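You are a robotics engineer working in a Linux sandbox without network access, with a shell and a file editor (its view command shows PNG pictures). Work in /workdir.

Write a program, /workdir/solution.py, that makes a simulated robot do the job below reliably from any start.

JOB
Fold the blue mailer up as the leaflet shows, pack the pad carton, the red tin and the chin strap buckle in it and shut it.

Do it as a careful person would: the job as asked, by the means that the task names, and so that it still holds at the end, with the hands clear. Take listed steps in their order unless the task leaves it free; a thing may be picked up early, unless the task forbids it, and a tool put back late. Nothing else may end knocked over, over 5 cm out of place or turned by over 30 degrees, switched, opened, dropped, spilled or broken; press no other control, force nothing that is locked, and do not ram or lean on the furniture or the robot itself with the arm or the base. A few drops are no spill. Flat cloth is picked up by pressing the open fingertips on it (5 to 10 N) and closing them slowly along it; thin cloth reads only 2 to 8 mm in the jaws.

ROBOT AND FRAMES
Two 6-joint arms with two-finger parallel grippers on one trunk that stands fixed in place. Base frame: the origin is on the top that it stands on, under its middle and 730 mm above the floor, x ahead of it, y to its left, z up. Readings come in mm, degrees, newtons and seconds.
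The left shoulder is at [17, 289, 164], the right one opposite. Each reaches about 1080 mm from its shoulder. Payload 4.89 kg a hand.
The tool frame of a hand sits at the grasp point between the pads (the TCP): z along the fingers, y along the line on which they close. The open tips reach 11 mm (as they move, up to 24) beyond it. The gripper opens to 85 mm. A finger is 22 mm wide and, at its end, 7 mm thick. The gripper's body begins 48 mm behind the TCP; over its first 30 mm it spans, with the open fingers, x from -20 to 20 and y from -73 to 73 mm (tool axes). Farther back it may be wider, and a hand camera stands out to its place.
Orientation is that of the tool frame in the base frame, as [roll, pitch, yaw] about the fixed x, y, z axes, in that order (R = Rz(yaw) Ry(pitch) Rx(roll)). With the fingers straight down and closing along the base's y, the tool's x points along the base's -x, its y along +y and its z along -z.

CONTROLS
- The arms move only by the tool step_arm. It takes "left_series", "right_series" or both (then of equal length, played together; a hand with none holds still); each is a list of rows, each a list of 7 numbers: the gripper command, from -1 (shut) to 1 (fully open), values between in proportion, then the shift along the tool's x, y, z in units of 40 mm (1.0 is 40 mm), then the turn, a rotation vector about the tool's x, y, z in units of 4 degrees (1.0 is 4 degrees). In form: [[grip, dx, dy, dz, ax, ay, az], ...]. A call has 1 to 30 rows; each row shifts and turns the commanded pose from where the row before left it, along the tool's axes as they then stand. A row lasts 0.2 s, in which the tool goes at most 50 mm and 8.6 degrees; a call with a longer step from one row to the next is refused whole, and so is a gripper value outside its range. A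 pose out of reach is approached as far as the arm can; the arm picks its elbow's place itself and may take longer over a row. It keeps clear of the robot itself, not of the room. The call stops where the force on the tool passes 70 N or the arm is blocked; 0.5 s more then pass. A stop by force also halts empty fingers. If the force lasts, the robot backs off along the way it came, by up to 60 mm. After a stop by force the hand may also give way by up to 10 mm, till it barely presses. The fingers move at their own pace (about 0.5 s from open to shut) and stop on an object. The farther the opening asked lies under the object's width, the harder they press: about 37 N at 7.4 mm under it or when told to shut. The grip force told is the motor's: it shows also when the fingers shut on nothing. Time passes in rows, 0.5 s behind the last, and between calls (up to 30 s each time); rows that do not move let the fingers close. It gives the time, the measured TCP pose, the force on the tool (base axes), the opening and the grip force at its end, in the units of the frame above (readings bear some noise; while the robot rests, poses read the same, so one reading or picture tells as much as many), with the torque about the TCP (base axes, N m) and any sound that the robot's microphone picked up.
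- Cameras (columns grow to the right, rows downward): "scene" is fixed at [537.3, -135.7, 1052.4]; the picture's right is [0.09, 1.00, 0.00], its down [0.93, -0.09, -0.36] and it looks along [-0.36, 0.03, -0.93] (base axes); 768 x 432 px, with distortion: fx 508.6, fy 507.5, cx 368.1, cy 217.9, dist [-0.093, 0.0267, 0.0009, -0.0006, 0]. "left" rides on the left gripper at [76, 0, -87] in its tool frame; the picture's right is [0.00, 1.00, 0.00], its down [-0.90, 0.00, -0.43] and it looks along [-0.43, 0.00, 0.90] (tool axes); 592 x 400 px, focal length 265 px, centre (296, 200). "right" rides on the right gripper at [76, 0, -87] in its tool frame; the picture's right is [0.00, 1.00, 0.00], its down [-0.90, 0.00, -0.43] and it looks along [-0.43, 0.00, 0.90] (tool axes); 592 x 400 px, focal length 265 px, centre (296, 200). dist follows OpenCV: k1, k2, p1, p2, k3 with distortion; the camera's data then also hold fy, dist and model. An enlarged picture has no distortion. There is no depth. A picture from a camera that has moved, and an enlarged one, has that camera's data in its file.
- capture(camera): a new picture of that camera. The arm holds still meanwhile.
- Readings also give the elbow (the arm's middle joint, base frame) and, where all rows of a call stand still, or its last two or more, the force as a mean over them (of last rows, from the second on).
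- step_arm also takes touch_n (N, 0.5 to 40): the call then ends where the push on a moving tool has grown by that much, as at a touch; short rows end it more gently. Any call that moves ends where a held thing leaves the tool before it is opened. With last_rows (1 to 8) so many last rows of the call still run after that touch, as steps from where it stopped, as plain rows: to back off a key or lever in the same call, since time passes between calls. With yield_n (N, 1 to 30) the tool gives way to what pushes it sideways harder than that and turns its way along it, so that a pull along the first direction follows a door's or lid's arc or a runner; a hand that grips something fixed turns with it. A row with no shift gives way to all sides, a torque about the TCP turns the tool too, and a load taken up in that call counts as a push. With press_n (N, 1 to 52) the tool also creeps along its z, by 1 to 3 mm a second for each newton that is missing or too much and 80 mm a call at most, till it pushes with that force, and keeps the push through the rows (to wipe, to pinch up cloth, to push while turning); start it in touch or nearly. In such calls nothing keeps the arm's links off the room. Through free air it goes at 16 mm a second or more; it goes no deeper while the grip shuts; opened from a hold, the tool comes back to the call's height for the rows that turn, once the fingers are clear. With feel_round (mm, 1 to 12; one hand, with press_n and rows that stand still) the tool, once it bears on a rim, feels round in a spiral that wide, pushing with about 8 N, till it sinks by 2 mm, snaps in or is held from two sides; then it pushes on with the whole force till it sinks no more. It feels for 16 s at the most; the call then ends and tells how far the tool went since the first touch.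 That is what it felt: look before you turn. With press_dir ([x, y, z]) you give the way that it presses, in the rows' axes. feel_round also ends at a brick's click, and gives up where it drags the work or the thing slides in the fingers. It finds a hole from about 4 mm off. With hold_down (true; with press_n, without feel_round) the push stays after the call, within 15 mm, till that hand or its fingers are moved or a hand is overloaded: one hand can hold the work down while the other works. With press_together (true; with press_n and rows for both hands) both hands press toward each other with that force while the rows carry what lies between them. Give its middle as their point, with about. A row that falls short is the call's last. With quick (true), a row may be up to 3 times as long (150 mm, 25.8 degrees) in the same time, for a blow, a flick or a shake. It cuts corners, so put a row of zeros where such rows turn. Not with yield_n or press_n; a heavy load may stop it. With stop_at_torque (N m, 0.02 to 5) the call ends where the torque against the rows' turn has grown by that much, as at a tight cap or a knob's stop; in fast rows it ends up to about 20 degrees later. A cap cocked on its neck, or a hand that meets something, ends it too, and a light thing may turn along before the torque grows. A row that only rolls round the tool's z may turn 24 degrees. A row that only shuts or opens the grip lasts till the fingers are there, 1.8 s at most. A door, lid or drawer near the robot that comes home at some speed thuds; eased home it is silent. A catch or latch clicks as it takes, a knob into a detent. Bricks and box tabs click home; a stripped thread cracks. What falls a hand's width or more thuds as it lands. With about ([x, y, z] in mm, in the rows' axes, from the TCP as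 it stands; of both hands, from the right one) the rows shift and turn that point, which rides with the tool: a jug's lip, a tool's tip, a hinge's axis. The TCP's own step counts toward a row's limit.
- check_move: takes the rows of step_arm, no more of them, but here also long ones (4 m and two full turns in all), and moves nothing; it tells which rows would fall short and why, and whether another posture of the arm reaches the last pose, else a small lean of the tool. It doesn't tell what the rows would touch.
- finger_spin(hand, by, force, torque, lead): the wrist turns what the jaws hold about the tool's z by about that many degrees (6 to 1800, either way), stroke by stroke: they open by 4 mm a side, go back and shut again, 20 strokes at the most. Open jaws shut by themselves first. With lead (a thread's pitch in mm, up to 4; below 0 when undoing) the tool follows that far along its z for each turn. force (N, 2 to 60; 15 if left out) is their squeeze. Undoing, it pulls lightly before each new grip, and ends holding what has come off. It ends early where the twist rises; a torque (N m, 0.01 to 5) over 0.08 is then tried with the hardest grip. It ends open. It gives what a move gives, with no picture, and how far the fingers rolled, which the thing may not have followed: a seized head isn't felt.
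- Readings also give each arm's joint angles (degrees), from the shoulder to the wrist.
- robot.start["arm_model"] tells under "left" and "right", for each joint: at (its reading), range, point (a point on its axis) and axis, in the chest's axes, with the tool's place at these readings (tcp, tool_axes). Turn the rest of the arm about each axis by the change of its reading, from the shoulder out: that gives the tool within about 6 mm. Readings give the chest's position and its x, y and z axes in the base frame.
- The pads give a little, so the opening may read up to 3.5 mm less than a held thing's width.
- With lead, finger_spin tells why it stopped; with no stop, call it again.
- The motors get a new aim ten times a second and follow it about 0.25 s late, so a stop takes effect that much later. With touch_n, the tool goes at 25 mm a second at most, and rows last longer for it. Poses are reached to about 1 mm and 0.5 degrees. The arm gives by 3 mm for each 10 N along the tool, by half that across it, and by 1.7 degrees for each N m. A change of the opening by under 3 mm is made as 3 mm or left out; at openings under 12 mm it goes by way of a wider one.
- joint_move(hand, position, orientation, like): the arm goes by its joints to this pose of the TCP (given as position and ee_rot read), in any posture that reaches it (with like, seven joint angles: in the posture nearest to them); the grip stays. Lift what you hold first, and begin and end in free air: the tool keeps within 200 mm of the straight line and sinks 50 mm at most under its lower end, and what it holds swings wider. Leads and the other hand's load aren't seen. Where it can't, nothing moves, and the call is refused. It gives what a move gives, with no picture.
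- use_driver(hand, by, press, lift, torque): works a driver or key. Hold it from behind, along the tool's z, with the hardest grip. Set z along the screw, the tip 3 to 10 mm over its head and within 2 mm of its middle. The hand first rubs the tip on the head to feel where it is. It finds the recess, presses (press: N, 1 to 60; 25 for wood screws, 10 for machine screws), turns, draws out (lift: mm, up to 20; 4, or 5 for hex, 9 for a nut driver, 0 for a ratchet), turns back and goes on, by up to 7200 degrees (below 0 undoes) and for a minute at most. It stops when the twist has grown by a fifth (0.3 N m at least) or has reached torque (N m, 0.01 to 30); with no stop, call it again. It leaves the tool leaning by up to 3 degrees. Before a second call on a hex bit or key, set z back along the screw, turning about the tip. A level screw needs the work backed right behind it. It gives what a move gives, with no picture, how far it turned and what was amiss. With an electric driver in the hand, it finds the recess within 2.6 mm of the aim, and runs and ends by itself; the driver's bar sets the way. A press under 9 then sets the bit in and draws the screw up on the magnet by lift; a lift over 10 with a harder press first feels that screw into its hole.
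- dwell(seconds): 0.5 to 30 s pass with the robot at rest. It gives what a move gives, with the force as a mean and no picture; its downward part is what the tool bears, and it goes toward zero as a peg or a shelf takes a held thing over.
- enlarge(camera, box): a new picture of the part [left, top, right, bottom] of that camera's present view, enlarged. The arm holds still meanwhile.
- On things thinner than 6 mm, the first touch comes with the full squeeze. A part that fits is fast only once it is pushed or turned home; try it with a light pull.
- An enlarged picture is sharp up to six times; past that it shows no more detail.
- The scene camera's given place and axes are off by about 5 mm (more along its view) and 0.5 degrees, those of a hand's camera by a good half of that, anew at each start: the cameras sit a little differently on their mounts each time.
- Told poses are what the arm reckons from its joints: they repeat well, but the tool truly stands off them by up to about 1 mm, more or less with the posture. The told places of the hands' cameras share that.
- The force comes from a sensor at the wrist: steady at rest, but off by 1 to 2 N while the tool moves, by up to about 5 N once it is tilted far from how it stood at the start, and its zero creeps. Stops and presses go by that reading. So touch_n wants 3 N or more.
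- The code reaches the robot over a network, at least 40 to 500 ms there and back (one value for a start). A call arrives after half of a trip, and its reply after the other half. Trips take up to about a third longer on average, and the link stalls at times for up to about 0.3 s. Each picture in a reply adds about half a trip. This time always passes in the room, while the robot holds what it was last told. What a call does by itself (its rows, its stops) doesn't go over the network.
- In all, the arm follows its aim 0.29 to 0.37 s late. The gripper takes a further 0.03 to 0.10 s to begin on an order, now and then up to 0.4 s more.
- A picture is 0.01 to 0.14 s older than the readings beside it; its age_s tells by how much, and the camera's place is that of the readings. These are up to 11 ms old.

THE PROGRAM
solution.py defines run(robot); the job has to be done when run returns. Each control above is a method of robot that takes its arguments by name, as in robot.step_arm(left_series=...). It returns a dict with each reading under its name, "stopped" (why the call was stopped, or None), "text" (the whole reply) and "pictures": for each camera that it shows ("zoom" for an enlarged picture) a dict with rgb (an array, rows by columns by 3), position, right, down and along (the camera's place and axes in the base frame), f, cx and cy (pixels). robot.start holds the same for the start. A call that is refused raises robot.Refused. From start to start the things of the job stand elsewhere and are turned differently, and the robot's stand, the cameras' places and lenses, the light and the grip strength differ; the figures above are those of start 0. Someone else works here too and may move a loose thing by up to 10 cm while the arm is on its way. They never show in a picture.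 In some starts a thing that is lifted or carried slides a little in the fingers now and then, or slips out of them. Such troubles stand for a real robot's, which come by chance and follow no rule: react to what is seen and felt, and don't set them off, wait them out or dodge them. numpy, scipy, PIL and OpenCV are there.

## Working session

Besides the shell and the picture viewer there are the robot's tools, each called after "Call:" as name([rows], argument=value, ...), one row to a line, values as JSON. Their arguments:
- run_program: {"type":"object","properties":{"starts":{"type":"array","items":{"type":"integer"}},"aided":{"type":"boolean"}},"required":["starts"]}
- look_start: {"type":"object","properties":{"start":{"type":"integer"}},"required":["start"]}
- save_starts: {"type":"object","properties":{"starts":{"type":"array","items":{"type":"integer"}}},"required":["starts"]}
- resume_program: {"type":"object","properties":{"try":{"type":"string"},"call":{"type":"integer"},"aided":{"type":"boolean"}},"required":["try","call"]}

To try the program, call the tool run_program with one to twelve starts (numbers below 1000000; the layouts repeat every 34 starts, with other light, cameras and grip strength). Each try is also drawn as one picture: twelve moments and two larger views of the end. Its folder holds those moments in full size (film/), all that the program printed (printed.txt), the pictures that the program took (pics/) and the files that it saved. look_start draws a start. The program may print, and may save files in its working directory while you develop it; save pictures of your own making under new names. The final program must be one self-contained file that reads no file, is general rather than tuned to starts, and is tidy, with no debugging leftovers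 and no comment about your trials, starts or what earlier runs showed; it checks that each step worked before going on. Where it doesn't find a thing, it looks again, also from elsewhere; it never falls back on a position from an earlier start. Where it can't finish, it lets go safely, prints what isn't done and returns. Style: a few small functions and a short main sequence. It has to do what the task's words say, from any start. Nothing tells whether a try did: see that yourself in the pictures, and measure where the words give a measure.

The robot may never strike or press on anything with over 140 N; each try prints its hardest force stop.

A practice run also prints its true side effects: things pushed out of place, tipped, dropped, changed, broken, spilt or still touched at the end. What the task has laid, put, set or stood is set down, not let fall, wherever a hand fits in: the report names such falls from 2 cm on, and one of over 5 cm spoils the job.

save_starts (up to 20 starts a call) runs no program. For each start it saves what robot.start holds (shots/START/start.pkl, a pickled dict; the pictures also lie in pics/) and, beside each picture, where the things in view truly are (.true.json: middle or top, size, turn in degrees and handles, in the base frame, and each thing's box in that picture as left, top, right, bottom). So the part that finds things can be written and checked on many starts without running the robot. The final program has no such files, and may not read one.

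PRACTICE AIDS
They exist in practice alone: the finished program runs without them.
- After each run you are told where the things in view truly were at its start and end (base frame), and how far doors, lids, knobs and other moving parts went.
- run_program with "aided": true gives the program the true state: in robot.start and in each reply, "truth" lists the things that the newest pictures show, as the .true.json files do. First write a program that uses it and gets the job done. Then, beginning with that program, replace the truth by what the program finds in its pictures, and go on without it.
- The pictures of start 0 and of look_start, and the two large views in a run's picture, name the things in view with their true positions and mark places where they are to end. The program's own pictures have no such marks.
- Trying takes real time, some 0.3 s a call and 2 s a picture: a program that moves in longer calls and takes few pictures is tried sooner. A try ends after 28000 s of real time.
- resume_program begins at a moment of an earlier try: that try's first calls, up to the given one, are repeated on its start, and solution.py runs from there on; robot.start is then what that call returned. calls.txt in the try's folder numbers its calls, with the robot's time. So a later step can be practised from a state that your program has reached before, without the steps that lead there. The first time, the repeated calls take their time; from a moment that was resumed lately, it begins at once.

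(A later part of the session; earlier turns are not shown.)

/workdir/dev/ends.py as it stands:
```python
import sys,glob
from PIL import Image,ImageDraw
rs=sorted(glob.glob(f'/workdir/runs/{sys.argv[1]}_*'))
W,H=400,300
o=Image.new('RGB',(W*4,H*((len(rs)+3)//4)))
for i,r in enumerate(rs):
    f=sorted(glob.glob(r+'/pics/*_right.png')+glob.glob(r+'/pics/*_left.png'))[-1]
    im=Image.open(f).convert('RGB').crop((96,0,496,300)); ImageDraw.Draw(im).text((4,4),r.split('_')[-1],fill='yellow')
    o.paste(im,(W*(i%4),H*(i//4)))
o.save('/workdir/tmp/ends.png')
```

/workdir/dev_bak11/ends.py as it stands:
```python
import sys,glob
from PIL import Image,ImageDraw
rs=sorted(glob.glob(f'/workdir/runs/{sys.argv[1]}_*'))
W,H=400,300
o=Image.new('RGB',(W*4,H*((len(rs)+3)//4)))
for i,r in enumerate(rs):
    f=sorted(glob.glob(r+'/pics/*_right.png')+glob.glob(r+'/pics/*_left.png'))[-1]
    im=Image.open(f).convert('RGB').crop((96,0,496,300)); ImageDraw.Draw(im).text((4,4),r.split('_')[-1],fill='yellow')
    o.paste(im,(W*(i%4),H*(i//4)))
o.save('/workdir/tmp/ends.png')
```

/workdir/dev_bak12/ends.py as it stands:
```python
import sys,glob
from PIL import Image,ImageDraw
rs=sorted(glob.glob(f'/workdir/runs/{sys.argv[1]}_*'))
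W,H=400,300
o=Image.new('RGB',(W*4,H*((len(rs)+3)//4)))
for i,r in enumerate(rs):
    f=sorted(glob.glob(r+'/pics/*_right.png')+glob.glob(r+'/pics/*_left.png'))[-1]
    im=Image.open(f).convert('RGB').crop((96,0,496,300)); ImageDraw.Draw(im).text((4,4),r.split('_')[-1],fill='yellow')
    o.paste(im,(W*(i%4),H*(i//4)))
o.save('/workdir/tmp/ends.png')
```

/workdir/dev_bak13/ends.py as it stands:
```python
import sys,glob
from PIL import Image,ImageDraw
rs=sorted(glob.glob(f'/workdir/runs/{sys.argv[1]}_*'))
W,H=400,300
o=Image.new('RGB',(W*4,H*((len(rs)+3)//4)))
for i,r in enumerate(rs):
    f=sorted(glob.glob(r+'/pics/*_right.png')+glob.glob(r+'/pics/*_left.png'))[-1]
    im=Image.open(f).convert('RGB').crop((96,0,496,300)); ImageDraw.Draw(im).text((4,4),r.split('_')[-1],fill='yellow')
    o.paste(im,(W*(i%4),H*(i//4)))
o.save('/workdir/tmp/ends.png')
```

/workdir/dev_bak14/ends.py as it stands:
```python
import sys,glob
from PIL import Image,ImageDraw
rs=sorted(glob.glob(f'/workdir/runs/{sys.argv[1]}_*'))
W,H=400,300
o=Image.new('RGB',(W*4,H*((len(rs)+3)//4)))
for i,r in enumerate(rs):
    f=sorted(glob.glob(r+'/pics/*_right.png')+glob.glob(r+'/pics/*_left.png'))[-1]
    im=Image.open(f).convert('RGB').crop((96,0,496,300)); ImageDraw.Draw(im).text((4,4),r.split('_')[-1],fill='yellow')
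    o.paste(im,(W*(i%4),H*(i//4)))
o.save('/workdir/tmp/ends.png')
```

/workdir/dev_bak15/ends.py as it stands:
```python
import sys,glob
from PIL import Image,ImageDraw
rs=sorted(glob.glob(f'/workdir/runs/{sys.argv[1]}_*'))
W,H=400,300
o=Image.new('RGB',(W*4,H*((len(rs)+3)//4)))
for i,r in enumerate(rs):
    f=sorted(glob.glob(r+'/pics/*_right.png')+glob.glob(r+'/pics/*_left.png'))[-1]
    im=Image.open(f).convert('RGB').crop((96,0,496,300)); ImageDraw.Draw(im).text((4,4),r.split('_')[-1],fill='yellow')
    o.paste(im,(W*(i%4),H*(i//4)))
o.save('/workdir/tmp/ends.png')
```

Call:
run_program(starts=[501,502,503,504,505,506,507,508,509,510,511,512])

```text
start 501: the program ran to its end; ended at 1014 s after 411 calls; force stops 0; side effects: none; picture: runs/099_start501/film.png
truly, at the start (base frame, mm): blue mailer middle [261.0, -16.0, 2.0], turned 117.0 degrees; pad carton middle [325.0, -311.0, 9.0], turned 66.0 degrees; blue mailer inside top [258.0, -18.0, 3.0], turned 117.0 degrees; red tin middle [45.0, 180.0, 9.0], turned -107.0 degrees; chin strap buckle middle [304.0, 210.0, 8.0], turned -150.0 degrees; blue mailer left inner wall middle [349.0, -189.0, 2.0], turned to 0.0 degrees (shut 90.0, open 0.0)
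truly, at the end (base frame, mm): blue mailer middle [308.0, -50.0, 2.0], turned -76.0 degrees; pad carton middle [322.0, -99.0, 12.0], turned -161.0 degrees; blue mailer inside top [312.0, -49.0, 3.0], turned -76.0 degrees; red tin middle [316.0, 10.0, 12.0], turned 163.0 degrees; chin strap buckle middle [295.0, -41.0, 11.0], turned 14.0 degrees; blue mailer right wall top middle [330.0, -137.0, 65.0], turned to 86.7 degrees (shut 90.0, open 0.0); blue mailer right outer wall middle [330.0, -140.0, 33.0], turned to 89.6 degrees (shut 90.0, open 0.0); blue mailer right lid wing middle [329.0, -128.0, 39.0], turned to 91.2 degrees (shut 90.0, open 0.0); blue mailer right inner wall middle [329.0, -133.0, 34.0], turned to 92.7 degrees (shut 90.0, open 0.0); blue mailer right front ear middle [299.0, -145.0, 32.0], turned to 89.5 degrees (shut 90.0, open 0.0); blue mailer lid middle [308.0, -50.0, 62.0], turned to 91.5 degrees (shut 90.0, open 0.0); blue mailer left wall top middle [286.0, 38.0, 65.0], turned to 87.8 degrees (shut 90.0, open 0.0); blue mailer back wall middle [362.0, -36.0, 33.0], turned to 90.9 degrees (shut 90.0, open 0.0); blue mailer tuck flap middle [256.0, -63.0, 32.0], turned to 88.1 degrees (shut 90.0, open 0.0); blue mailer left outer wall middle [285.0, 41.0, 33.0], turned to 89.6 degrees (shut 90.0, open 0.0); blue mailer front wall middle [253.0, -63.0, 33.0], turned to 89.3 degrees (shut 90.0, open 0.0)
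truly, parts that move: blue mailer left inner wall turns from 90 (shut) to 0 (open) degrees: 0 at the start, 0 to 107.5 on the way, 91.5 at the end; blue mailer left wall top turns from 90 (shut) to 0 (open) degrees: 0 at the start, -0.8 to 99.5 on the way, 87.8 at the end; blue mailer right front ear turns from 90 (shut) to 0 (open) degrees: -0 at the start, -23.5 to 145.2 on the way, 89.5 at the end; blue mailer left outer wall turns from 90 (shut) to 0 (open) degrees: -0 at the start, -0 to 90.4 on the way, 89.6 at the end; blue mailer front wall turns from 90 (shut) to 0 (open) degrees: 0 at the start, 0 to 145 on the way, 89.3 at the end; blue mailer left front ear turns from 90 (shut) to 0 (open) degrees: -0 at the start, -23.5 to 144.8 on the way, 89.5 at the end; blue mailer right outer wall turns from 90 (shut) to 0 (open) degrees: -0 at the start, -0 to 90.4 on the way, 89.6 at the end; blue mailer right wall top turns from 90 (shut) to 0 (open) degrees: 0 at the start, 0 to 98.9 on the way, 86.7 at the end
The mailer is folded, packed and shut.

start 502: the program ran to its end; ended at 1068 s after 446 calls; force stops 1, the hardest at 70 N; side effects: none; picture: runs/099_start502/film.png
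truly, at the start (base frame, mm): blue mailer middle [228.0, 17.0, 2.0], turned 119.0 degrees; pad carton middle [113.0, -259.0, 9.0], turned -159.0 degrees; blue mailer inside top [225.0, 15.0, 3.0], turned 119.0 degrees; chin strap buckle middle [306.0, 219.0, 8.0], turned -142.0 degrees; sanding block middle [710.0, 728.0, 185.0], turned -6.0 degrees; blue mailer left front ear middle [359.0, -42.0, 2.0], turned to -0.0 degrees (shut 90.0, open 0.0); blue mailer left inner wall middle [322.0, -153.0, 2.0], turned to 0.0 degrees (shut 90.0, open 0.0); blue mailer left wall top middle [305.0, -123.0, 2.0], turned to 0.0 degrees (shut 90.0, open 0.0); blue mailer left outer wall middle [288.0, -92.0, 2.0], turned to -0.0 degrees (shut 90.0, open 0.0); blue mailer front wall middle [305.0, 59.0, 2.0], turned to 0.0 degrees (shut 90.0, open 0.0)
truly, at the end (base frame, mm): blue mailer middle [262.0, -51.0, 2.0], turned -76.0 degrees; pad carton middle [272.0, -105.0, 12.0], turned 16.0 degrees; blue mailer inside top [266.0, -50.0, 3.0], turned -76.0 degrees; red tin middle [272.0, 8.0, 12.0], turned 36.0 degrees; chin strap buckle middle [253.0, -42.0, 11.0], turned -167.0 degrees; vice screw bar middle [380.0, 528.0, 216.0], turned to -0.0 degrees (shut 0.0, open 200.0); blue mailer right wall top middle [284.0, -139.0, 65.0], turned to 86.1 degrees (shut 90.0, open 0.0); blue mailer right outer wall middle [284.0, -142.0, 33.0], turned to 89.6 degrees (shut 90.0, open 0.0); blue mailer right lid wing middle [283.0, -130.0, 39.0], turned to 91.3 degrees (shut 90.0, open 0.0); blue mailer right inner wall middle [283.0, -135.0, 34.0], turned to 93.3 degrees (shut 90.0, open 0.0); blue mailer right front ear middle [253.0, -146.0, 32.0], turned to 89.5 degrees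 (shut 90.0, open 0.0); blue mailer lid middle [263.0, -51.0, 62.0], turned to 91.5 degrees (shut 90.0, open 0.0); blue mailer back wall middle [316.0, -38.0, 33.0], turned to 90.9 degrees (shut 90.0, open 0.0); blue mailer left wall top middle [240.0, 36.0, 65.0], turned to 85.8 degrees (shut 90.0, open 0.0); blue mailer tuck flap middle [210.0, -64.0, 32.0], turned to 88.1 degrees (shut 90.0, open 0.0); blue mailer front wall middle [207.0, -65.0, 33.0], turned to 89.4 degrees (shut 90.0, open 0.0)
truly, parts that move: blue mailer left front ear turns from 90 (shut) to 0 (open) degrees: -0 at the start, -23.4 to 144.7 on the way, 89.5 at the end; blue mailer left inner wall turns from 90 (shut) to 0 (open) degrees: 0 at the start, 0 to 111 on the way, 93.6 at the end; blue mailer left wall top turns from 90 (shut) to 0 (open) degrees: 0 at the start, -0.8 to 99.5 on the way, 85.8 at the end; blue mailer left outer wall turns from 90 (shut) to 0 (open) degrees: -0 at the start, -0 to 90.4 on the way, 89.6 at the end; blue mailer front wall turns from 90 (shut) to 0 (open) degrees: 0 at the start, 0 to 144.9 on the way, 89.4 at the end; blue mailer right front ear turns from 90 (shut) to 0 (open) degrees: -0 at the start, -23.4 to 144.2 on the way, 89.5 at the end; blue mailer right outer wall turns from 90 (shut) to 0 (open) degrees: -0 at the start, -0 to 90.4 on the way, 89.6 at the end; blue mailer right wall top turns from 90 (shut) to 0 (open) degrees: 0 at the start, 0 to 98.8 on the way, 86.1 at the end
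Interrupted: stopped in row 5 (left hand): the force on the tool passed its limit at 70 N (the readings are from after the stop); the commanded pose is now the measured one
The mailer is folded, packed and shut.

start 503: the program ran to its end; ended at 1029 s after 419 calls; force stops 0; side effects: none; picture: runs/099_start503/film.png
truly, at the start (base frame, mm): blue mailer middle [246.0, -157.0, 2.0], turned 55.0 degrees; pad carton middle [273.0, -511.0, 9.0], turned -122.0 degrees; blue mailer inside top [242.0, -155.0, 3.0], turned 55.0 degrees; red tin middle [198.0, 167.0, 9.0], turned 121.0 degrees; chin strap buckle middle [104.0, 205.0, 8.0], turned -42.0 degrees; blue mailer right inner wall middle [358.0, 2.0, 2.0], turned to 0.0 degrees (shut 90.0, open 0.0); blue mailer right wall top middle [338.0, -26.0, 2.0], turned to 0.0 degrees (shut 90.0, open 0.0); blue mailer right front ear middle [383.0, -113.0, 2.0], turned to -0.0 degrees (shut 90.0, open 0.0); blue mailer right outer wall middle [318.0, -55.0, 2.0], turned to -0.0 degrees (shut 90.0, open 0.0); blue mailer front wall middle [317.0, -208.0, 2.0], turned to 0.0 degrees (shut 90.0, open 0.0); blue mailer right lid wing middle [163.0, 30.0, 2.0], turned to 0.0 degrees (shut 90.0, open 0.0); blue mailer back wall middle [174.0, -106.0, 2.0], turned to -0.0 degrees (shut 90.0, open 0.0)
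truly, at the end (base frame, mm): blue mailer middle [309.0, -52.0, 2.0], turned -76.0 degrees; pad carton middle [317.0, -106.0, 12.0], turned 16.0 degrees; blue mailer inside top [313.0, -51.0, 3.0], turned -76.0 degrees; red tin middle [316.0, 8.0, 12.0], turned -36.0 degrees; chin strap buckle middle [300.0, -41.0, 11.0], turned -165.0 degrees; blue mailer right wall top middle [330.0, -139.0, 65.0], turned to 88.6 degrees (shut 90.0, open 0.0); blue mailer right outer wall middle [331.0, -143.0, 33.0], turned to 89.6 degrees (shut 90.0, open 0.0); blue mailer right lid wing middle [330.0, -131.0, 39.0], turned to 90.7 degrees (shut 90.0, open 0.0); blue mailer right inner wall middle [330.0, -136.0, 34.0], turned to 90.7 degrees (shut 90.0, open 0.0); blue mailer right front ear middle [300.0, -147.0, 32.0], turned to 89.5 degrees (shut 90.0, open 0.0); blue mailer lid middle [309.0, -52.0, 62.0], turned to 91.5 degrees (shut 90.0, open 0.0); blue mailer back wall middle [363.0, -38.0, 33.0], turned to 90.9 degrees (shut 90.0, open 0.0); blue mailer left wall top middle [287.0, 36.0, 65.0], turned to 86.5 degrees (shut 90.0, open 0.0); blue mailer tuck flap middle [257.0, -65.0, 32.0], turned to 88.1 degrees (shut 90.0, open 0.0); blue mailer front wall middle [254.0, -65.0, 33.0], turned to 89.4 degrees (shut 90.0, open 0.0); blue mailer left outer wall middle [286.0, 39.0, 33.0], turned to 89.6 degrees (shut 90.0, open 0.0)
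truly, parts that move: blue mailer right inner wall turns from 90 (shut) to 0 (open) degrees: 0 at the start, 0 to 109.4 on the way, 90.7 at the end; blue mailer right wall top turns from 90 (shut) to 0 (open) degrees: 0 at the start, 0 to 98.6 on the way, 88.6 at the end; blue mailer right front ear turns from 90 (shut) to 0 (open) degrees: -0 at the start, -27.9 to 145.5 on the way, 89.5 at the end; blue mailer right outer wall turns from 90 (shut) to 0 (open) degrees: -0 at the start, -0 to 90.4 on the way, 89.6 at the end; blue mailer front wall turns from 90 (shut) to 0 (open) degrees: 0 at the start, 0 to 146.8 on the way, 89.4 at the end; blue mailer right lid wing turns from 90 (shut) to 0 (open) degrees: 0 at the start, -1.5 to 156.8 on the way, 90.7 at the end; blue mailer back wall turns from 90 (shut) to 0 (open) degrees: -0 at the start, -0.5 to 151.8 on the way, 90.9 at the end; blue mailer left front ear turns from 90 (shut) to 0 (open) degrees: -0 at the start, -27.9 to 145.6 on the way, 89.5 at the end
The mailer is folded, packed and shut.

start 504: the program ran to its end; ended at 992 s after 418 calls; force stops 0; side effects: none; picture: runs/099_start504/film.png
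truly, at the start (base frame, mm): blue mailer middle [302.0, 55.0, 2.0], turned 84.0 degrees; pad carton middle [176.0, -262.0, 9.0], turned 109.0 degrees; blue mailer inside top [298.0, 56.0, 3.0], turned 84.0 degrees; red tin middle [313.0, 329.0, 9.0], turned 176.0 degrees; chin strap buckle middle [124.0, 272.0, 8.0], turned 122.0 degrees; vice jaw middle [430.0, 603.0, 240.0], slid to -0.0 (shut 0.0, open 80.0); vice screw bar middle [430.0, 528.0, 216.0], turned to -0.0 degrees (shut 0.0, open 200.0); sanding block middle [760.0, 728.0, 185.0], turned -6.0 degrees; blue mailer front wall middle [389.0, 46.0, 2.0], turned to -0.0 degrees (shut 90.0, open 0.0); masking tape middle [665.0, 888.0, 183.0], turned -90.0 degrees; blue mailer left front ear middle [375.0, -69.0, 2.0], turned to -0.0 degrees (shut 90.0, open 0.0); left finishing bench drawer middle [721.0, 796.0, 48.0], slid to 0.0 (shut 0.0, open 415.0); blue mailer right front ear middle [401.0, 160.0, 2.0], turned to -0.0 degrees (shut 90.0, open 0.0); blue mailer left outer wall middle [288.0, -69.0, 2.0], turned to -0.0 degrees (shut 90.0, open 0.0); blue mailer left wall top middle [284.0, -104.0, 2.0], turned to 0.0 degrees (shut 90.0, open 0.0); blue mailer left inner wall middle [280.0, -138.0, 2.0], turned to 0.0 degrees (shut 90.0, open 0.0)
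truly, at the end (base frame, mm): blue mailer middle [306.0, -50.0, 2.0], turned -76.0 degrees; pad carton middle [318.0, -100.0, 12.0], turned -162.0 degrees; blue mailer inside top [310.0, -49.0, 3.0], turned -76.0 degrees; red tin middle [314.0, 8.0, 12.0], turned 109.0 degrees; chin strap buckle middle [297.0, -40.0, 11.0], turned 13.0 degrees; vice screw bar middle [430.0, 528.0, 216.0], turned to -0.0 degrees (shut 0.0, open 200.0); blue mailer right wall top middle [328.0, -138.0, 65.0], turned to 88.6 degrees (shut 90.0, open 0.0); vice jaw middle [430.0, 603.0, 240.0], slid to -0.0 (shut 0.0, open 80.0); blue mailer right outer wall middle [329.0, -141.0, 33.0], turned to 89.6 degrees (shut 90.0, open 0.0); blue mailer right lid wing middle [327.0, -129.0, 39.0], turned to 91.1 degrees (shut 90.0, open 0.0); blue mailer right inner wall middle [327.0, -134.0, 34.0], turned to 90.7 degrees (shut 90.0, open 0.0); blue mailer right front ear middle [297.0, -145.0, 32.0], turned to 89.5 degrees (shut 90.0, open 0.0); blue mailer lid middle [307.0, -50.0, 62.0], turned to 91.5 degrees (shut 90.0, open 0.0); blue mailer back wall middle [360.0, -37.0, 33.0], turned to 90.9 degrees (shut 90.0, open 0.0); blue mailer left wall top middle [284.0, 37.0, 65.0], turned to 89.5 degrees (shut 90.0, open 0.0); blue mailer tuck flap middle [254.0, -63.0, 32.0], turned to 88.1 degrees (shut 90.0, open 0.0)
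truly, parts that move: vice jaw slides from 0 (shut) to 80 (open) mm: -0 at the start, -0 to -0 on the way, -0 at the end; vice screw bar turns from 0 (shut) to 200 (open) degrees: -0 at the start, -0 to -0 on the way, -0 at the end; blue mailer front wall turns from 90 (shut) to 0 (open) degrees: -0 at the start, -0 to 146.6 on the way, 89.4 at the end; blue mailer left front ear turns from 90 (shut) to 0 (open) degrees: -0 at the start, -27.9 to 144.8 on the way, 89.5 at the end; left finishing bench drawer slides from 0 (shut) to 415 (open) mm: 0 at the start, 0 to 0 on the way, 0 at the end; blue mailer right front ear turns from 90 (shut) to 0 (open) degrees: -0 at the start, -27.9 to 145.7 on the way, 89.5 at the end; blue mailer left outer wall turns from 90 (shut) to 0 (open) degrees: -0 at the start, -0 to 90.4 on the way, 89.6 at the end; blue mailer left wall top turns from 90 (shut) to 0 (open) degrees: 0 at the start, -0.8 to 99.5 on the way, 89.5 at the end
The mailer is folded, packed and shut.

start 505: the program ran to its end; ended at 1089 s after 430 calls; force stops 0; side effects: none; picture: runs/099_start505/film.png
truly, at the start (base frame, mm): blue mailer middle [161.0, 23.0, 2.0], turned 84.0 degrees; pad carton middle [20.0, -285.0, 9.0], turned 103.0 degrees; blue mailer inside top [157.0, 23.0, 3.0], turned 84.0 degrees; red tin middle [179.0, 269.0, 9.0], turned 63.0 degrees; chin strap buckle middle [105.0, 258.0, 8.0], turned 74.0 degrees; vice jaw middle [380.0, 602.0, 240.0], slid to -0.0 (shut 0.0, open 80.0); vice screw bar middle [380.0, 528.0, 216.0], turned to -0.0 degrees (shut 0.0, open 200.0); sanding block middle [710.0, 728.0, 185.0], turned -6.0 degrees; blue mailer front wall middle [248.0, 14.0, 2.0], turned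 to 0.0 degrees (shut 90.0, open 0.0); blue mailer left front ear middle [236.0, -100.0, 2.0], turned to -0.0 degrees (shut 90.0, open 0.0); masking tape middle [615.0, 888.0, 183.0], turned -90.0 degrees; blue mailer right front ear middle [259.0, 128.0, 2.0], turned to -0.0 degrees (shut 90.0, open 0.0); left finishing bench drawer middle [671.0, 796.0, 48.0], slid to 0.0 (shut 0.0, open 415.0); blue mailer left outer wall middle [148.0, -102.0, 2.0], turned to -0.0 degrees (shut 90.0, open 0.0); blue mailer left wall top middle [145.0, -136.0, 2.0], turned to 0.0 degrees (shut 90.0, open 0.0)
truly, at the end (base frame, mm): blue mailer middle [258.0, -51.0, 2.0], turned -76.0 degrees; pad carton middle [275.0, -98.0, 12.0], turned -158.0 degrees; blue mailer inside top [262.0, -50.0, 3.0], turned -76.0 degrees; red tin middle [264.0, 10.0, 12.0], turned -123.0 degrees; chin strap buckle middle [247.0, -42.0, 11.0], turned 16.0 degrees; vice screw bar middle [380.0, 528.0, 216.0], turned to -0.0 degrees (shut 0.0, open 200.0); blue mailer right wall top middle [280.0, -139.0, 65.0], turned to 88.3 degrees (shut 90.0, open 0.0); vice jaw middle [380.0, 602.0, 240.0], slid to -0.0 (shut 0.0, open 80.0); blue mailer right outer wall middle [281.0, -142.0, 33.0], turned to 89.6 degrees (shut 90.0, open 0.0); blue mailer right lid wing middle [279.0, -130.0, 39.0], turned to 91.0 degrees (shut 90.0, open 0.0); blue mailer right inner wall middle [279.0, -135.0, 34.0], turned to 91.1 degrees (shut 90.0, open 0.0); blue mailer right front ear middle [249.0, -146.0, 32.0], turned to 89.5 degrees (shut 90.0, open 0.0); blue mailer lid middle [259.0, -51.0, 62.0], turned to 91.5 degrees (shut 90.0, open 0.0); blue mailer back wall middle [313.0, -38.0, 33.0], turned to 90.9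 degrees (shut 90.0, open 0.0); blue mailer left wall top middle [237.0, 36.0, 65.0], turned to 87.7 degrees (shut 90.0, open 0.0); blue mailer tuck flap middle [206.0, -64.0, 32.0], turned to 88.1 degrees (shut 90.0, open 0.0)
truly, parts that move: vice jaw slides from 0 (shut) to 80 (open) mm: -0 at the start, -0 to -0 on the way, -0 at the end; vice screw bar turns from 0 (shut) to 200 (open) degrees: -0 at the start, -0 to -0 on the way, -0 at the end; blue mailer front wall turns from 90 (shut) to 0 (open) degrees: 0 at the start, 0 to 146.2 on the way, 89.3 at the end; blue mailer left front ear turns from 90 (shut) to 0 (open) degrees: -0 at the start, -27.2 to 144.4 on the way, 89.5 at the end; blue mailer right front ear turns from 90 (shut) to 0 (open) degrees: -0 at the start, -27.2 to 144.1 on the way, 89.5 at the end; left finishing bench drawer slides from 0 (shut) to 415 (open) mm: 0 at the start, 0 to 0 on the way, 0 at the end; blue mailer left outer wall turns from 90 (shut) to 0 (open) degrees: -0 at the start, -0 to 90.4 on the way, 89.6 at the end; blue mailer left wall top turns from 90 (shut) to 0 (open) degrees: 0 at the start, -0.8 to 99.5 on the way, 87.7 at the end
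The mailer is folded, packed and shut.

start 506: the program ran to its end; ended at 1029 s after 418 calls; force stops 0; side effects: none; picture: runs/099_start506/film.png
truly, at the start (base frame, mm): blue mailer middle [173.0, 13.0, 2.0], turned 98.0 degrees; pad carton middle [11.0, -234.0, 9.0], turned -52.0 degrees; blue mailer inside top [169.0, 13.0, 3.0], turned 98.0 degrees; red tin middle [277.0, 174.0, 9.0], turned 93.0 degrees; chin strap buckle middle [227.0, 290.0, 8.0], turned -59.0 degrees; vice screw bar middle [380.0, 528.0, 216.0], turned to -0.0 degrees (shut 0.0, open 200.0); vice jaw middle [380.0, 602.0, 240.0], slid to -0.0 (shut 0.0, open 80.0); sanding block middle [710.0, 728.0, 185.0], turned -6.0 degrees; blue mailer left front ear middle [275.0, -89.0, 2.0], turned to -0.0 degrees (shut 90.0, open 0.0); blue mailer front wall middle [260.0, 25.0, 2.0], turned to 0.0 degrees (shut 90.0, open 0.0); left finishing bench drawer middle [671.0, 796.0, 48.0], slid to 0.0 (shut 0.0, open 415.0)
truly, at the end (base frame, mm): blue mailer middle [261.0, -50.0, 2.0], turned -76.0 degrees; pad carton middle [269.0, -102.0, 12.0], turned 14.0 degrees; blue mailer inside top [265.0, -49.0, 3.0], turned -76.0 degrees; red tin middle [268.0, 8.0, 12.0], turned 38.0 degrees; chin strap buckle middle [250.0, -40.0, 11.0], turned -166.0 degrees; vice screw bar middle [380.0, 528.0, 216.0], turned to -0.0 degrees (shut 0.0, open 200.0); vice jaw middle [380.0, 602.0, 240.0], slid to -0.0 (shut 0.0, open 80.0); blue mailer right wall top middle [283.0, -137.0, 65.0], turned to 82.8 degrees (shut 90.0, open 0.0); blue mailer right outer wall middle [284.0, -140.0, 33.0], turned to 89.6 degrees (shut 90.0, open 0.0); blue mailer right lid wing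 middle [282.0, -129.0, 39.0], turned to 90.6 degrees (shut 90.0, open 0.0); blue mailer right inner wall middle [282.0, -133.0, 34.0], turned to 96.5 degrees (shut 90.0, open 0.0); blue mailer right front ear middle [252.0, -145.0, 32.0], turned to 89.5 degrees (shut 90.0, open 0.0); blue mailer lid middle [261.0, -49.0, 62.0], turned to 91.5 degrees (shut 90.0, open 0.0); blue mailer back wall middle [315.0, -36.0, 33.0], turned to 90.9 degrees (shut 90.0, open 0.0); blue mailer left wall top middle [239.0, 38.0, 65.0], turned to 85.8 degrees (shut 90.0, open 0.0); blue mailer tuck flap middle [209.0, -63.0, 32.0], turned to 88.1 degrees (shut 90.0, open 0.0)
truly, parts that move: vice screw bar turns from 0 (shut) to 200 (open) degrees: -0 at the start, -0 to -0 on the way, -0 at the end; vice jaw slides from 0 (shut) to 80 (open) mm: -0 at the start, -0 to -0 on the way, -0 at the end; blue mailer left front ear turns from 90 (shut) to 0 (open) degrees: -0 at the start, -24.9 to 144.7 on the way, 89.5 at the end; blue mailer front wall turns from 90 (shut) to 0 (open) degrees: 0 at the start, 0 to 145.5 on the way, 89.4 at the end; left finishing bench drawer slides from 0 (shut) to 415 (open) mm: 0 at the start, 0 to 0 on the way, 0 at the end; blue mailer right front ear turns from 90 (shut) to 0 (open) degrees: -0 at the start, -24.9 to 144.1 on the way, 89.5 at the end; blue mailer right outer wall turns from 90 (shut) to 0 (open) degrees: -0 at the start, -0 to 90.4 on the way, 89.6 at the end; blue mailer right wall top turns from 90 (shut) to 0 (open) degrees: 0 at the start, 0 to 99.2 on the way, 82.8 at the end
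The mailer is folded, packed and shut.

start 507: the program ran to its end; ended at 1075 s after 420 calls; force stops 0; side effects: none; picture: runs/099_start507/film.png
truly, at the start (base frame, mm): blue mailer middle [280.0, -154.0, 2.0], turned 71.0 degrees; pad carton middle [280.0, -492.0, 9.0], turned -48.0 degrees; blue mailer inside top [276.0, -152.0, 3.0], turned 71.0 degrees; red tin middle [316.0, 119.0, 9.0], turned 178.0 degrees; chin strap buckle middle [149.0, 129.0, 8.0], turned -116.0 degrees; blue mailer right front ear middle [399.0, -74.0, 2.0], turned to -0.0 degrees (shut 90.0, open 0.0); blue mailer right inner wall middle [344.0, 30.0, 2.0], turned to 0.0 degrees (shut 90.0, open 0.0); blue mailer right wall top middle [333.0, -3.0, 2.0], turned to 0.0 degrees (shut 90.0, open 0.0); vice screw bar middle [430.0, 378.0, 216.0], turned to -0.0 degrees (shut 0.0, open 200.0); blue mailer right outer wall middle [321.0, -36.0, 2.0], turned to -0.0 degrees (shut 90.0, open 0.0); blue mailer front wall middle [362.0, -183.0, 2.0], turned to 0.0 degrees (shut 90.0, open 0.0); blue mailer left front ear middle [323.0, -291.0, 2.0], turned to -0.0 degrees (shut 90.0, open 0.0)
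truly, at the end (base frame, mm): blue mailer middle [308.0, -50.0, 2.0], turned -76.0 degrees; pad carton middle [321.0, -98.0, 12.0], turned 15.0 degrees; blue mailer inside top [312.0, -49.0, 3.0], turned -76.0 degrees; red tin middle [317.0, 8.0, 12.0], turned 18.0 degrees; chin strap buckle middle [298.0, -40.0, 11.0], turned -165.0 degrees; vice screw bar middle [430.0, 378.0, 216.0], turned to -0.0 degrees (shut 0.0, open 200.0); vice jaw middle [430.0, 452.0, 240.0], slid to -0.0 (shut 0.0, open 80.0); blue mailer right wall top middle [330.0, -137.0, 65.0], turned to 88.8 degrees (shut 90.0, open 0.0); blue mailer right outer wall middle [330.0, -141.0, 33.0], turned to 89.6 degrees (shut 90.0, open 0.0); blue mailer right lid wing middle [329.0, -129.0, 39.0], turned to 90.3 degrees (shut 90.0, open 0.0); blue mailer right inner wall middle [329.0, -134.0, 34.0], turned to 90.6 degrees (shut 90.0, open 0.0); blue mailer right front ear middle [299.0, -145.0, 32.0], turned to 89.5 degrees (shut 90.0, open 0.0); blue mailer lid middle [309.0, -50.0, 62.0], turned to 91.5 degrees (shut 90.0, open 0.0); blue mailer left wall top middle [287.0, 38.0, 65.0], turned to 85.9 degrees (shut 90.0, open 0.0); blue mailer back wall middle [362.0, -36.0, 33.0], turned to 90.9 degrees (shut 90.0, open 0.0); blue mailer tuck flap middle [256.0, -63.0, 32.0], turned to 88.1 degrees (shut 90.0, open 0.0)
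truly, parts that move: blue mailer right front ear turns from 90 (shut) to 0 (open) degrees: -0 at the start, -27.6 to 144.6 on the way, 89.5 at the end; blue mailer right inner wall turns from 90 (shut) to 0 (open) degrees: 0 at the start, 0 to 99.7 on the way, 90.6 at the end; blue mailer right wall top turns from 90 (shut) to 0 (open) degrees: 0 at the start, 0 to 98.9 on the way, 88.8 at the end; vice screw bar turns from 0 (shut) to 200 (open) degrees: -0 at the start, -0 to -0 on the way, -0 at the end; blue mailer right outer wall turns from 90 (shut) to 0 (open) degrees: -0 at the start, -0 to 90.4 on the way, 89.6 at the end; blue mailer front wall turns from 90 (shut) to 0 (open) degrees: 0 at the start, 0 to 146.4 on the way, 89.4 at the end; blue mailer left front ear turns from 90 (shut) to 0 (open) degrees: -0 at the start, -27.6 to 143.8 on the way, 89.5 at the end; vice jaw slides from 0 (shut) to 80 (open) mm: -0 at the start, -0 to -0 on the way, -0 at the end
The mailer is folded, packed and shut.

start 508: the program ran to its end; ended at 1096 s after 434 calls; force stops 0; side effects: none; picture: runs/099_start508/film.png
truly, at the start (base frame, mm): blue mailer middle [287.0, -54.0, 2.0], turned 97.0 degrees; pad carton middle [216.0, -365.0, 9.0], turned -136.0 degrees; blue mailer inside top [283.0, -55.0, 3.0], turned 97.0 degrees; red tin middle [156.0, 158.0, 9.0], turned -5.0 degrees; chin strap buckle middle [2.0, 209.0, 8.0], turned -143.0 degrees; blue mailer right front ear middle [358.0, 71.0, 2.0], turned to -0.0 degrees (shut 90.0, open 0.0); blue mailer front wall middle [374.0, -43.0, 2.0], turned to 0.0 degrees (shut 90.0, open 0.0); blue mailer right wall top middle [266.0, 104.0, 2.0], turned to 0.0 degrees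 (shut 90.0, open 0.0); blue mailer right outer wall middle [271.0, 70.0, 2.0], turned to -0.0 degrees (shut 90.0, open 0.0); blue mailer right inner wall middle [262.0, 138.0, 2.0], turned to 0.0 degrees (shut 90.0, open 0.0)
truly, at the end (base frame, mm): blue mailer middle [308.0, -49.0, 2.0], turned -76.0 degrees; pad carton middle [321.0, -98.0, 12.0], turned 18.0 degrees; blue mailer inside top [311.0, -48.0, 3.0], turned -76.0 degrees; red tin middle [316.0, 8.0, 12.0], turned -54.0 degrees; chin strap buckle middle [296.0, -40.0, 11.0], turned 13.0 degrees; blue mailer right wall top middle [330.0, -137.0, 65.0], turned to 87.6 degrees (shut 90.0, open 0.0); blue mailer right outer wall middle [330.0, -140.0, 33.0], turned to 89.6 degrees (shut 90.0, open 0.0); blue mailer right lid wing middle [328.0, -127.0, 39.0], turned to 92.1 degrees (shut 90.0, open 0.0); blue mailer right inner wall middle [329.0, -133.0, 34.0], turned to 91.7 degrees (shut 90.0, open 0.0); blue mailer right front ear middle [299.0, -144.0, 32.0], turned to 89.5 degrees (shut 90.0, open 0.0); blue mailer lid middle [308.0, -49.0, 62.0], turned to 91.5 degrees (shut 90.0, open 0.0); blue mailer left wall top middle [286.0, 38.0, 65.0], turned to 88.6 degrees (shut 90.0, open 0.0); blue mailer back wall middle [362.0, -35.0, 33.0], turned to 90.9 degrees (shut 90.0, open 0.0); blue mailer tuck flap middle [255.0, -62.0, 32.0], turned to 88.1 degrees (shut 90.0, open 0.0); blue mailer front wall middle [252.0, -63.0, 33.0], turned to 89.3 degrees (shut 90.0, open 0.0); blue mailer left outer wall middle [285.0, 42.0, 33.0], turned to 89.6 degrees (shut 90.0, open 0.0)
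truly, parts that move: blue mailer right front ear turns from 90 (shut) to 0 (open) degrees: -0 at the start, -23.3 to 143.6 on the way, 89.5 at the end; blue mailer front wall turns from 90 (shut) to 0 (open) degrees: 0 at the start, 0 to 144.9 on the way, 89.3 at the end; blue mailer right wall top turns from 90 (shut) to 0 (open) degrees: 0 at the start, 0 to 98.9 on the way, 87.6 at the end; blue mailer right outer wall turns from 90 (shut) to 0 (open) degrees: -0 at the start, -0 to 90.4 on the way, 89.6 at the end; blue mailer right inner wall turns from 90 (shut) to 0 (open) degrees: 0 at the start, 0 to 109.3 on the way, 91.7 at the end; blue mailer left inner wall turns from 90 (shut) to 0 (open) degrees: 0 at the start, 0 to 106.3 on the way, 90.7 at the end; blue mailer left front ear turns from 90 (shut) to 0 (open) degrees: -0 at the start, -23.3 to 143 on the way, 89.5 at the end; blue mailer left wall top turns from 90 (shut) to 0 (open) degrees: 0 at the start, -0.7 to 99.5 on the way, 88.6 at the end
The mailer is folded, packed and shut.

start 509: the program ran to its end; ended at 1082 s after 434 calls; force stops 0; side effects: none; picture: runs/099_start509/film.png
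truly, at the start (base frame, mm): blue mailer middle [207.0, -77.0, 2.0], turned 126.0 degrees; pad carton middle [264.0, -371.0, 9.0], turned -43.0 degrees; blue mailer inside top [204.0, -80.0, 3.0], turned 126.0 degrees; red tin middle [204.0, 171.0, 9.0], turned -177.0 degrees; chin strap buckle middle [201.0, 266.0, 8.0], turned 75.0 degrees; vice screw bar middle [430.0, 428.0, 216.0], turned to -0.0 degrees (shut 0.0, open 200.0); vice jaw middle [430.0, 502.0, 240.0], slid to -0.0 (shut 0.0, open 80.0); blue mailer left inner wall middle [321.0, -235.0, 2.0], turned to 0.0 degrees (shut 90.0, open 0.0); blue mailer left wall top middle [301.0, -207.0, 2.0], turned to 0.0 degrees (shut 90.0, open 0.0); blue mailer left front ear middle [345.0, -120.0, 2.0], turned to -0.0 degrees (shut 90.0, open 0.0); blue mailer left outer wall middle [281.0, -179.0, 2.0], turned to -0.0 degrees (shut 90.0, open 0.0); blue mailer front wall middle [278.0, -26.0, 2.0], turned to 0.0 degrees (shut 90.0, open 0.0)
truly, at the end (base frame, mm): blue mailer middle [309.0, -53.0, 2.0], turned -76.0 degrees; pad carton middle [322.0, -104.0, 12.0], turned 17.0 degrees; blue mailer inside top [313.0, -52.0, 3.0], turned -76.0 degrees; red tin middle [314.0, 8.0, 12.0], turned 66.0 degrees; chin strap buckle middle [296.0, -44.0, 11.0], turned -166.0 degrees; vice screw bar middle [430.0, 428.0, 216.0], turned to -0.0 degrees (shut 0.0, open 200.0); vice jaw middle [430.0, 502.0, 240.0], slid to -0.0 (shut 0.0, open 80.0); blue mailer right wall top middle [330.0, -140.0, 65.0], turned to 89.5 degrees (shut 90.0, open 0.0); blue mailer right outer wall middle [331.0, -144.0, 33.0], turned to 89.6 degrees (shut 90.0, open 0.0); blue mailer right lid wing middle [329.0, -132.0, 39.0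], turned to 90.9 degrees (shut 90.0, open 0.0); blue mailer right inner wall middle [329.0, -137.0, 34.0], turned to 89.9 degrees (shut 90.0, open 0.0); blue mailer right front ear middle [299.0, -148.0, 32.0], turned to 89.5 degrees (shut 90.0, open 0.0); blue mailer lid middle [309.0, -53.0, 62.0], turned to 91.5 degrees (shut 90.0, open 0.0); blue mailer back wall middle [363.0, -40.0, 33.0], turned to 90.9 degrees (shut 90.0, open 0.0); blue mailer left wall top middle [287.0, 35.0, 65.0], turned to 88.7 degrees (shut 90.0, open 0.0); blue mailer tuck flap middle [256.0, -65.0, 32.0], turned to 88.1 degrees (shut 90.0, open 0.0)
truly, parts that move: vice screw bar turns from 0 (shut) to 200 (open) degrees: -0 at the start, -0 to -0 on the way, -0 at the end; vice jaw slides from 0 (shut) to 80 (open) mm: -0 at the start, -0 to -0 on the way, -0 at the end; blue mailer left inner wall turns from 90 (shut) to 0 (open) degrees: 0 at the start, 0 to 110.8 on the way, 90.7 at the end; blue mailer left wall top turns from 90 (shut) to 0 (open) degrees: 0 at the start, -0.6 to 99.5 on the way, 88.7 at the end; blue mailer left front ear turns from 90 (shut) to 0 (open) degrees: -0 at the start, -22 to 143.5 on the way, 89.5 at the end; blue mailer left outer wall turns from 90 (shut) to 0 (open) degrees: -0 at the start, -0 to 90.4 on the way, 89.6 at the end; blue mailer front wall turns from 90 (shut) to 0 (open) degrees: 0 at the start, 0 to 144.4 on the way, 89.3 at the end; blue mailer right front ear turns from 90 (shut) to 0 (open) degrees: -0 at the start, -22 to 147.1 on the way, 89.5 at the end
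The mailer is folded, packed and shut.

start 510: the program ran to its end; ended at 1027 s after 435 calls; force stops 0; side effects: none; picture: runs/099_start510/film.png
truly, at the start (base frame, mm): blue mailer middle [175.0, -87.0, 2.0], turned 60.0 degrees; pad carton middle [214.0, -429.0, 9.0], turned 128.0 degrees; blue mailer inside top [171.0, -85.0, 3.0], turned 60.0 degrees; red tin middle [255.0, 253.0, 9.0], turned 139.0 degrees; chin strap buckle middle [161.0, 295.0, 8.0], turned -29.0 degrees; vice screw bar middle [380.0, 428.0, 216.0], turned to -0.0 degrees (shut 0.0, open 200.0); vice jaw middle [380.0, 502.0, 240.0], slid to -0.0 (shut 0.0, open 80.0); blue mailer right inner wall middle [272.0, 81.0, 2.0], turned to 0.0 degrees (shut 90.0, open 0.0); blue mailer right wall top middle [255.0, 51.0, 2.0], turned to 0.0 degrees (shut 90.0, open 0.0); blue mailer right front ear middle [307.0, -31.0, 2.0], turned to -0.0 degrees (shut 90.0, open 0.0); blue mailer right outer wall middle [237.0, 21.0, 2.0], turned to -0.0 degrees (shut 90.0, open 0.0)
truly, at the end (base frame, mm): blue mailer middle [264.0, -50.0, 2.0], turned -76.0 degrees; pad carton middle [274.0, -102.0, 12.0], turned -162.0 degrees; blue mailer inside top [268.0, -49.0, 3.0], turned -76.0 degrees; red tin middle [269.0, 9.0, 12.0], turned -44.0 degrees; chin strap buckle middle [255.0, -42.0, 11.0], turned -165.0 degrees; vice screw bar middle [380.0, 428.0, 216.0], turned to -0.0 degrees (shut 0.0, open 200.0); blue mailer right wall top middle [286.0, -138.0, 65.0], turned to 86.3 degrees (shut 90.0, open 0.0); blue mailer right outer wall middle [286.0, -141.0, 33.0], turned to 89.6 degrees (shut 90.0, open 0.0); blue mailer right lid wing middle [285.0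, -129.0, 39.0], turned to 90.8 degrees (shut 90.0, open 0.0); blue mailer right inner wall middle [285.0, -134.0, 34.0], turned to 93.0 degrees (shut 90.0, open 0.0); blue mailer right front ear middle [255.0, -145.0, 32.0], turned to 89.5 degrees (shut 90.0, open 0.0); blue mailer lid middle [265.0, -50.0, 62.0], turned to 91.5 degrees (shut 90.0, open 0.0); blue mailer back wall middle [319.0, -37.0, 33.0], turned to 90.9 degrees (shut 90.0, open 0.0); blue mailer left wall top middle [243.0, 37.0, 65.0], turned to 87.7 degrees (shut 90.0, open 0.0); blue mailer left outer wall middle [242.0, 41.0, 33.0], turned to 89.6 degrees (shut 90.0, open 0.0); blue mailer tuck flap middle [212.0, -63.0, 32.0], turned to 88.1 degrees (shut 90.0, open 0.0)
truly, parts that move: vice screw bar turns from 0 (shut) to 200 (open) degrees: -0 at the start, -0 to -0 on the way, -0 at the end; vice jaw slides from 0 (shut) to 80 (open) mm: -0 at the start, -0 to -0 on the way, -0 at the end; blue mailer right inner wall turns from 90 (shut) to 0 (open) degrees: 0 at the start, 0 to 109.3 on the way, 93 at the end; blue mailer right wall top turns from 90 (shut) to 0 (open) degrees: 0 at the start, 0 to 99.1 on the way, 86.3 at the end; blue mailer right front ear turns from 90 (shut) to 0 (open) degrees: -0 at the start, -27.9 to 144 on the way, 89.5 at the end; blue mailer right outer wall turns from 90 (shut) to 0 (open) degrees: -0 at the start, -0 to 90.4 on the way, 89.6 at the end; blue mailer right back ear turns from 90 (shut) to 0 (open) degrees: 0 at the start, -38.2 to 145.7 on the way, 89.5 at the end; blue mailer right lid wing turns from 90 (shut) to 0 (open) degrees: 0 at the start, -0.6 to 156.2 on the way, 90.8 at the end
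The mailer is folded, packed and shut.

start 511: the program ran to its end; ended at 1162 s after 457 calls; force stops 0; side effects: none; picture: runs/099_start511/film.png
truly, at the start (base frame, mm): blue mailer middle [194.0, -32.0, 2.0], turned 75.0 degrees; pad carton middle [13.0, -264.0, 9.0], turned -53.0 degrees; blue mailer inside top [191.0, -31.0, 3.0], turned 75.0 degrees; red tin middle [192.0, 347.0, 9.0], turned 174.0 degrees; chin strap buckle middle [277.0, 378.0, 8.0], turned 140.0 degrees; vice screw bar middle [380.0, 528.0, 216.0], turned to -0.0 degrees (shut 0.0, open 200.0); vice jaw middle [380.0, 603.0, 240.0], slid to -0.0 (shut 0.0, open 80.0); sanding block middle [710.0, 728.0, 185.0], turned -6.0 degrees; blue mailer right front ear middle [308.0, 56.0, 2.0], turned to -0.0 degrees (shut 90.0, open 0.0); blue mailer front wall middle [279.0, -55.0, 2.0], turned to 0.0 degrees (shut 90.0, open 0.0); blue mailer right inner wall middle [245.0, 155.0, 2.0], turned to 0.0 degrees (shut 90.0, open 0.0)
truly, at the end (base frame, mm): blue mailer middle [260.0, -52.0, 2.0], turned -76.0 degrees; pad carton middle [273.0, -102.0, 12.0], turned 19.0 degrees; blue mailer inside top [264.0, -51.0, 3.0], turned -76.0 degrees; red tin middle [267.0, 8.0, 12.0], turned -52.0 degrees; chin strap buckle middle [250.0, -42.0, 11.0], turned 14.0 degrees; vice screw bar middle [380.0, 528.0, 216.0], turned to -0.0 degrees (shut 0.0, open 200.0); blue mailer right wall top middle [282.0, -140.0, 65.0], turned to 89.9 degrees (shut 90.0, open 0.0); vice jaw middle [380.0, 603.0, 240.0], slid to -0.0 (shut 0.0, open 80.0); blue mailer right outer wall middle [283.0, -143.0, 33.0], turned to 89.6 degrees (shut 90.0, open 0.0); blue mailer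 right lid wing middle [281.0, -131.0, 39.0], turned to 91.6 degrees (shut 90.0, open 0.0); blue mailer right inner wall middle [281.0, -136.0, 34.0], turned to 89.5 degrees (shut 90.0, open 0.0); blue mailer right front ear middle [251.0, -147.0, 32.0], turned to 89.5 degrees (shut 90.0, open 0.0); blue mailer lid middle [261.0, -52.0, 62.0], turned to 91.5 degrees (shut 90.0, open 0.0); blue mailer back wall middle [315.0, -39.0, 33.0], turned to 90.9 degrees (shut 90.0, open 0.0); blue mailer left wall top middle [239.0, 36.0, 65.0], turned to 88.7 degrees (shut 90.0, open 0.0); blue mailer tuck flap middle [208.0, -65.0, 32.0], turned to 88.1 degrees (shut 90.0, open 0.0)
truly, parts that move: vice screw bar turns from 0 (shut) to 200 (open) degrees: -0 at the start, -0 to -0 on the way, -0 at the end; vice jaw slides from 0 (shut) to 80 (open) mm: -0 at the start, -0 to -0 on the way, -0 at the end; blue mailer right front ear turns from 90 (shut) to 0 (open) degrees: -0 at the start, -25.2 to 145 on the way, 89.5 at the end; blue mailer front wall turns from 90 (shut) to 0 (open) degrees: 0 at the start, 0 to 145.5 on the way, 89.4 at the end; blue mailer right inner wall turns from 90 (shut) to 0 (open) degrees: 0 at the start, 0 to 110.3 on the way, 89.5 at the end; blue mailer right wall top turns from 90 (shut) to 0 (open) degrees: 0 at the start, 0 to 98.7 on the way, 89.9 at the end; blue mailer left front ear turns from 90 (shut) to 0 (open) degrees: -0 at the start, -25.2 to 144.4 on the way, 89.5 at the end; blue mailer right outer wall turns from 90 (shut) to 0 (open) degrees: -0 at the start, -0 to 90.4 on the way, 89.6 at the end
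The mailer is folded, packed and shut.

start 512: the program ran to its end; ended at 1034 s after 409 calls; force stops 0; side effects: none; picture: runs/099_start512/film.png
truly, at the start (base frame, mm): blue mailer middle [228.0, -16.0, 2.0], turned 87.0 degrees; pad carton middle [262.0, -329.0, 9.0], turned -100.0 degrees; blue mailer inside top [224.0, -16.0, 3.0], turned 87.0 degrees; red tin middle [214.0, 319.0, 9.0], turned 8.0 degrees; chin strap buckle middle [90.0, 266.0, 8.0], turned 80.0 degrees; vice screw bar middle [430.0, 478.0, 216.0], turned to -0.0 degrees (shut 0.0, open 200.0); vice jaw middle [430.0, 552.0, 240.0], slid to -0.0 (shut 0.0, open 80.0); blue mailer left front ear middle [309.0, -135.0, 2.0], turned to -0.0 degrees (shut 90.0, open 0.0); blue mailer front wall middle [315.0, -20.0, 2.0], turned to 0.0 degrees (shut 90.0, open 0.0); blue mailer right front ear middle [319.0, 95.0, 2.0], turned to -0.0 degrees (shut 90.0, open 0.0); blue mailer left outer wall middle [222.0, -141.0, 2.0], turned to -0.0 degrees (shut 90.0, open 0.0); blue mailer left wall top middle [221.0, -176.0, 2.0], turned to 0.0 degrees (shut 90.0, open 0.0); blue mailer left inner wall middle [219.0, -210.0, 2.0], turned to 0.0 degrees (shut 90.0, open 0.0)
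truly, at the end (base frame, mm): blue mailer middle [310.0, -49.0, 2.0], turned -76.0 degrees; pad carton middle [321.0, -100.0, 12.0], turned 17.0 degrees; blue mailer inside top [314.0, -48.0, 3.0], turned -76.0 degrees; red tin middle [318.0, 10.0, 12.0], turned -141.0 degrees; chin strap buckle middle [298.0, -40.0, 11.0], turned -165.0 degrees; vice jaw middle [430.0, 552.0, 240.0], slid to -0.0 (shut 0.0, open 80.0); blue mailer right wall top middle [332.0, -137.0, 65.0], turned to 87.9 degrees (shut 90.0, open 0.0); blue mailer right outer wall middle [333.0, -140.0, 33.0], turned to 89.6 degrees (shut 90.0, open 0.0); blue mailer right lid wing middle [331.0, -128.0, 39.0], turned to 91.8 degrees (shut 90.0, open 0.0); blue mailer right inner wall middle [331.0, -133.0, 34.0], turned to 91.4 degrees (shut 90.0, open 0.0); blue mailer right front ear middle [301.0, -144.0, 32.0], turned to 89.5 degrees (shut 90.0, open 0.0); blue mailer lid middle [310.0, -49.0, 62.0], turned to 91.5 degrees (shut 90.0, open 0.0); blue mailer left wall top middle [288.0, 38.0, 65.0], turned to 87.4 degrees (shut 90.0, open 0.0); blue mailer back wall middle [364.0, -36.0, 33.0], turned to 90.9 degrees (shut 90.0, open 0.0); blue mailer tuck flap middle [258.0, -62.0, 32.0], turned to 88.1 degrees (shut 90.0, open 0.0); blue mailer left outer wall middle [287.0, 41.0, 33.0], turned to 89.6 degrees (shut 90.0, open 0.0)
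truly, parts that move: vice screw bar turns from 0 (shut) to 200 (open) degrees: -0 at the start, -0 to -0 on the way, -0 at the end; vice jaw slides from 0 (shut) to 80 (open) mm: -0 at the start, -0 to -0 on the way, -0 at the end; blue mailer left front ear turns from 90 (shut) to 0 (open) degrees: -0 at the start, -25.8 to 145.2 on the way, 89.5 at the end; blue mailer front wall turns from 90 (shut) to 0 (open) degrees: 0 at the start, 0 to 145.8 on the way, 89.3 at the end; blue mailer right front ear turns from 90 (shut) to 0 (open) degrees: -0 at the start, -25.8 to 144.1 on the way, 89.5 at the end; blue mailer left outer wall turns from 90 (shut) to 0 (open) degrees: -0 at the start, -0.1 to 90.4 on the way, 89.6 at the end; blue mailer left wall top turns from 90 (shut) to 0 (open) degrees: 0 at the start, -0.8 to 99.5 on the way, 87.4 at the end; blue mailer left inner wall turns from 90 (shut) to 0 (open) degrees: 0 at the start, 0 to 109.3 on the way, 92 at the end
The mailer is folded, packed and shut.
```

```bash
cd /workdir && python3 dev/ends.py 099; cat runs/099_start502/printed.txt; grep -n -i "force on the tool passed\|stopped" runs/099_start502/calls.txt | head; head -c 600 runs/099_start502/calls.txt
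```

```text
Interrupted: stopped in row 5 (left hand): the force on the tool passed its limit at 70 N (the readings are from after the stop); the commanded pose is now the measured one
The mailer is folded, packed and shut.
1 2.7 s step_arm
2 6.2 s step_arm
3 6.3 s capture
4 10.0 s step_arm
5 10.1 s capture
6 13.6 s step_arm
7 13.7 s capture
8 17.0 s step_arm
9 17.1 s capture
10 20.8 s step_arm
11 20.9 s capture
12 24.6 s step_arm
13 24.7 s capture
14 28.1 s step_arm
15 28.2 s capture
16 31.5 s step_arm
17 31.6 s capture
18 44.4 s step_arm
19 50.1 s step_arm
20 51.4 s step_arm
21 55.3 s step_arm
22 55.5 s capture
23 57.1 s step_arm
24 59.3 s step_arm
25 61.2 s step_arm
26 64.0 s step_arm
27 65.7 s step_arm
28 67.2 s step_arm
29 68.9 s step_arm
30 69.0 s capture
31 73.1 s step_arm
32 74.7 s step_arm
33 76.0 s step
```

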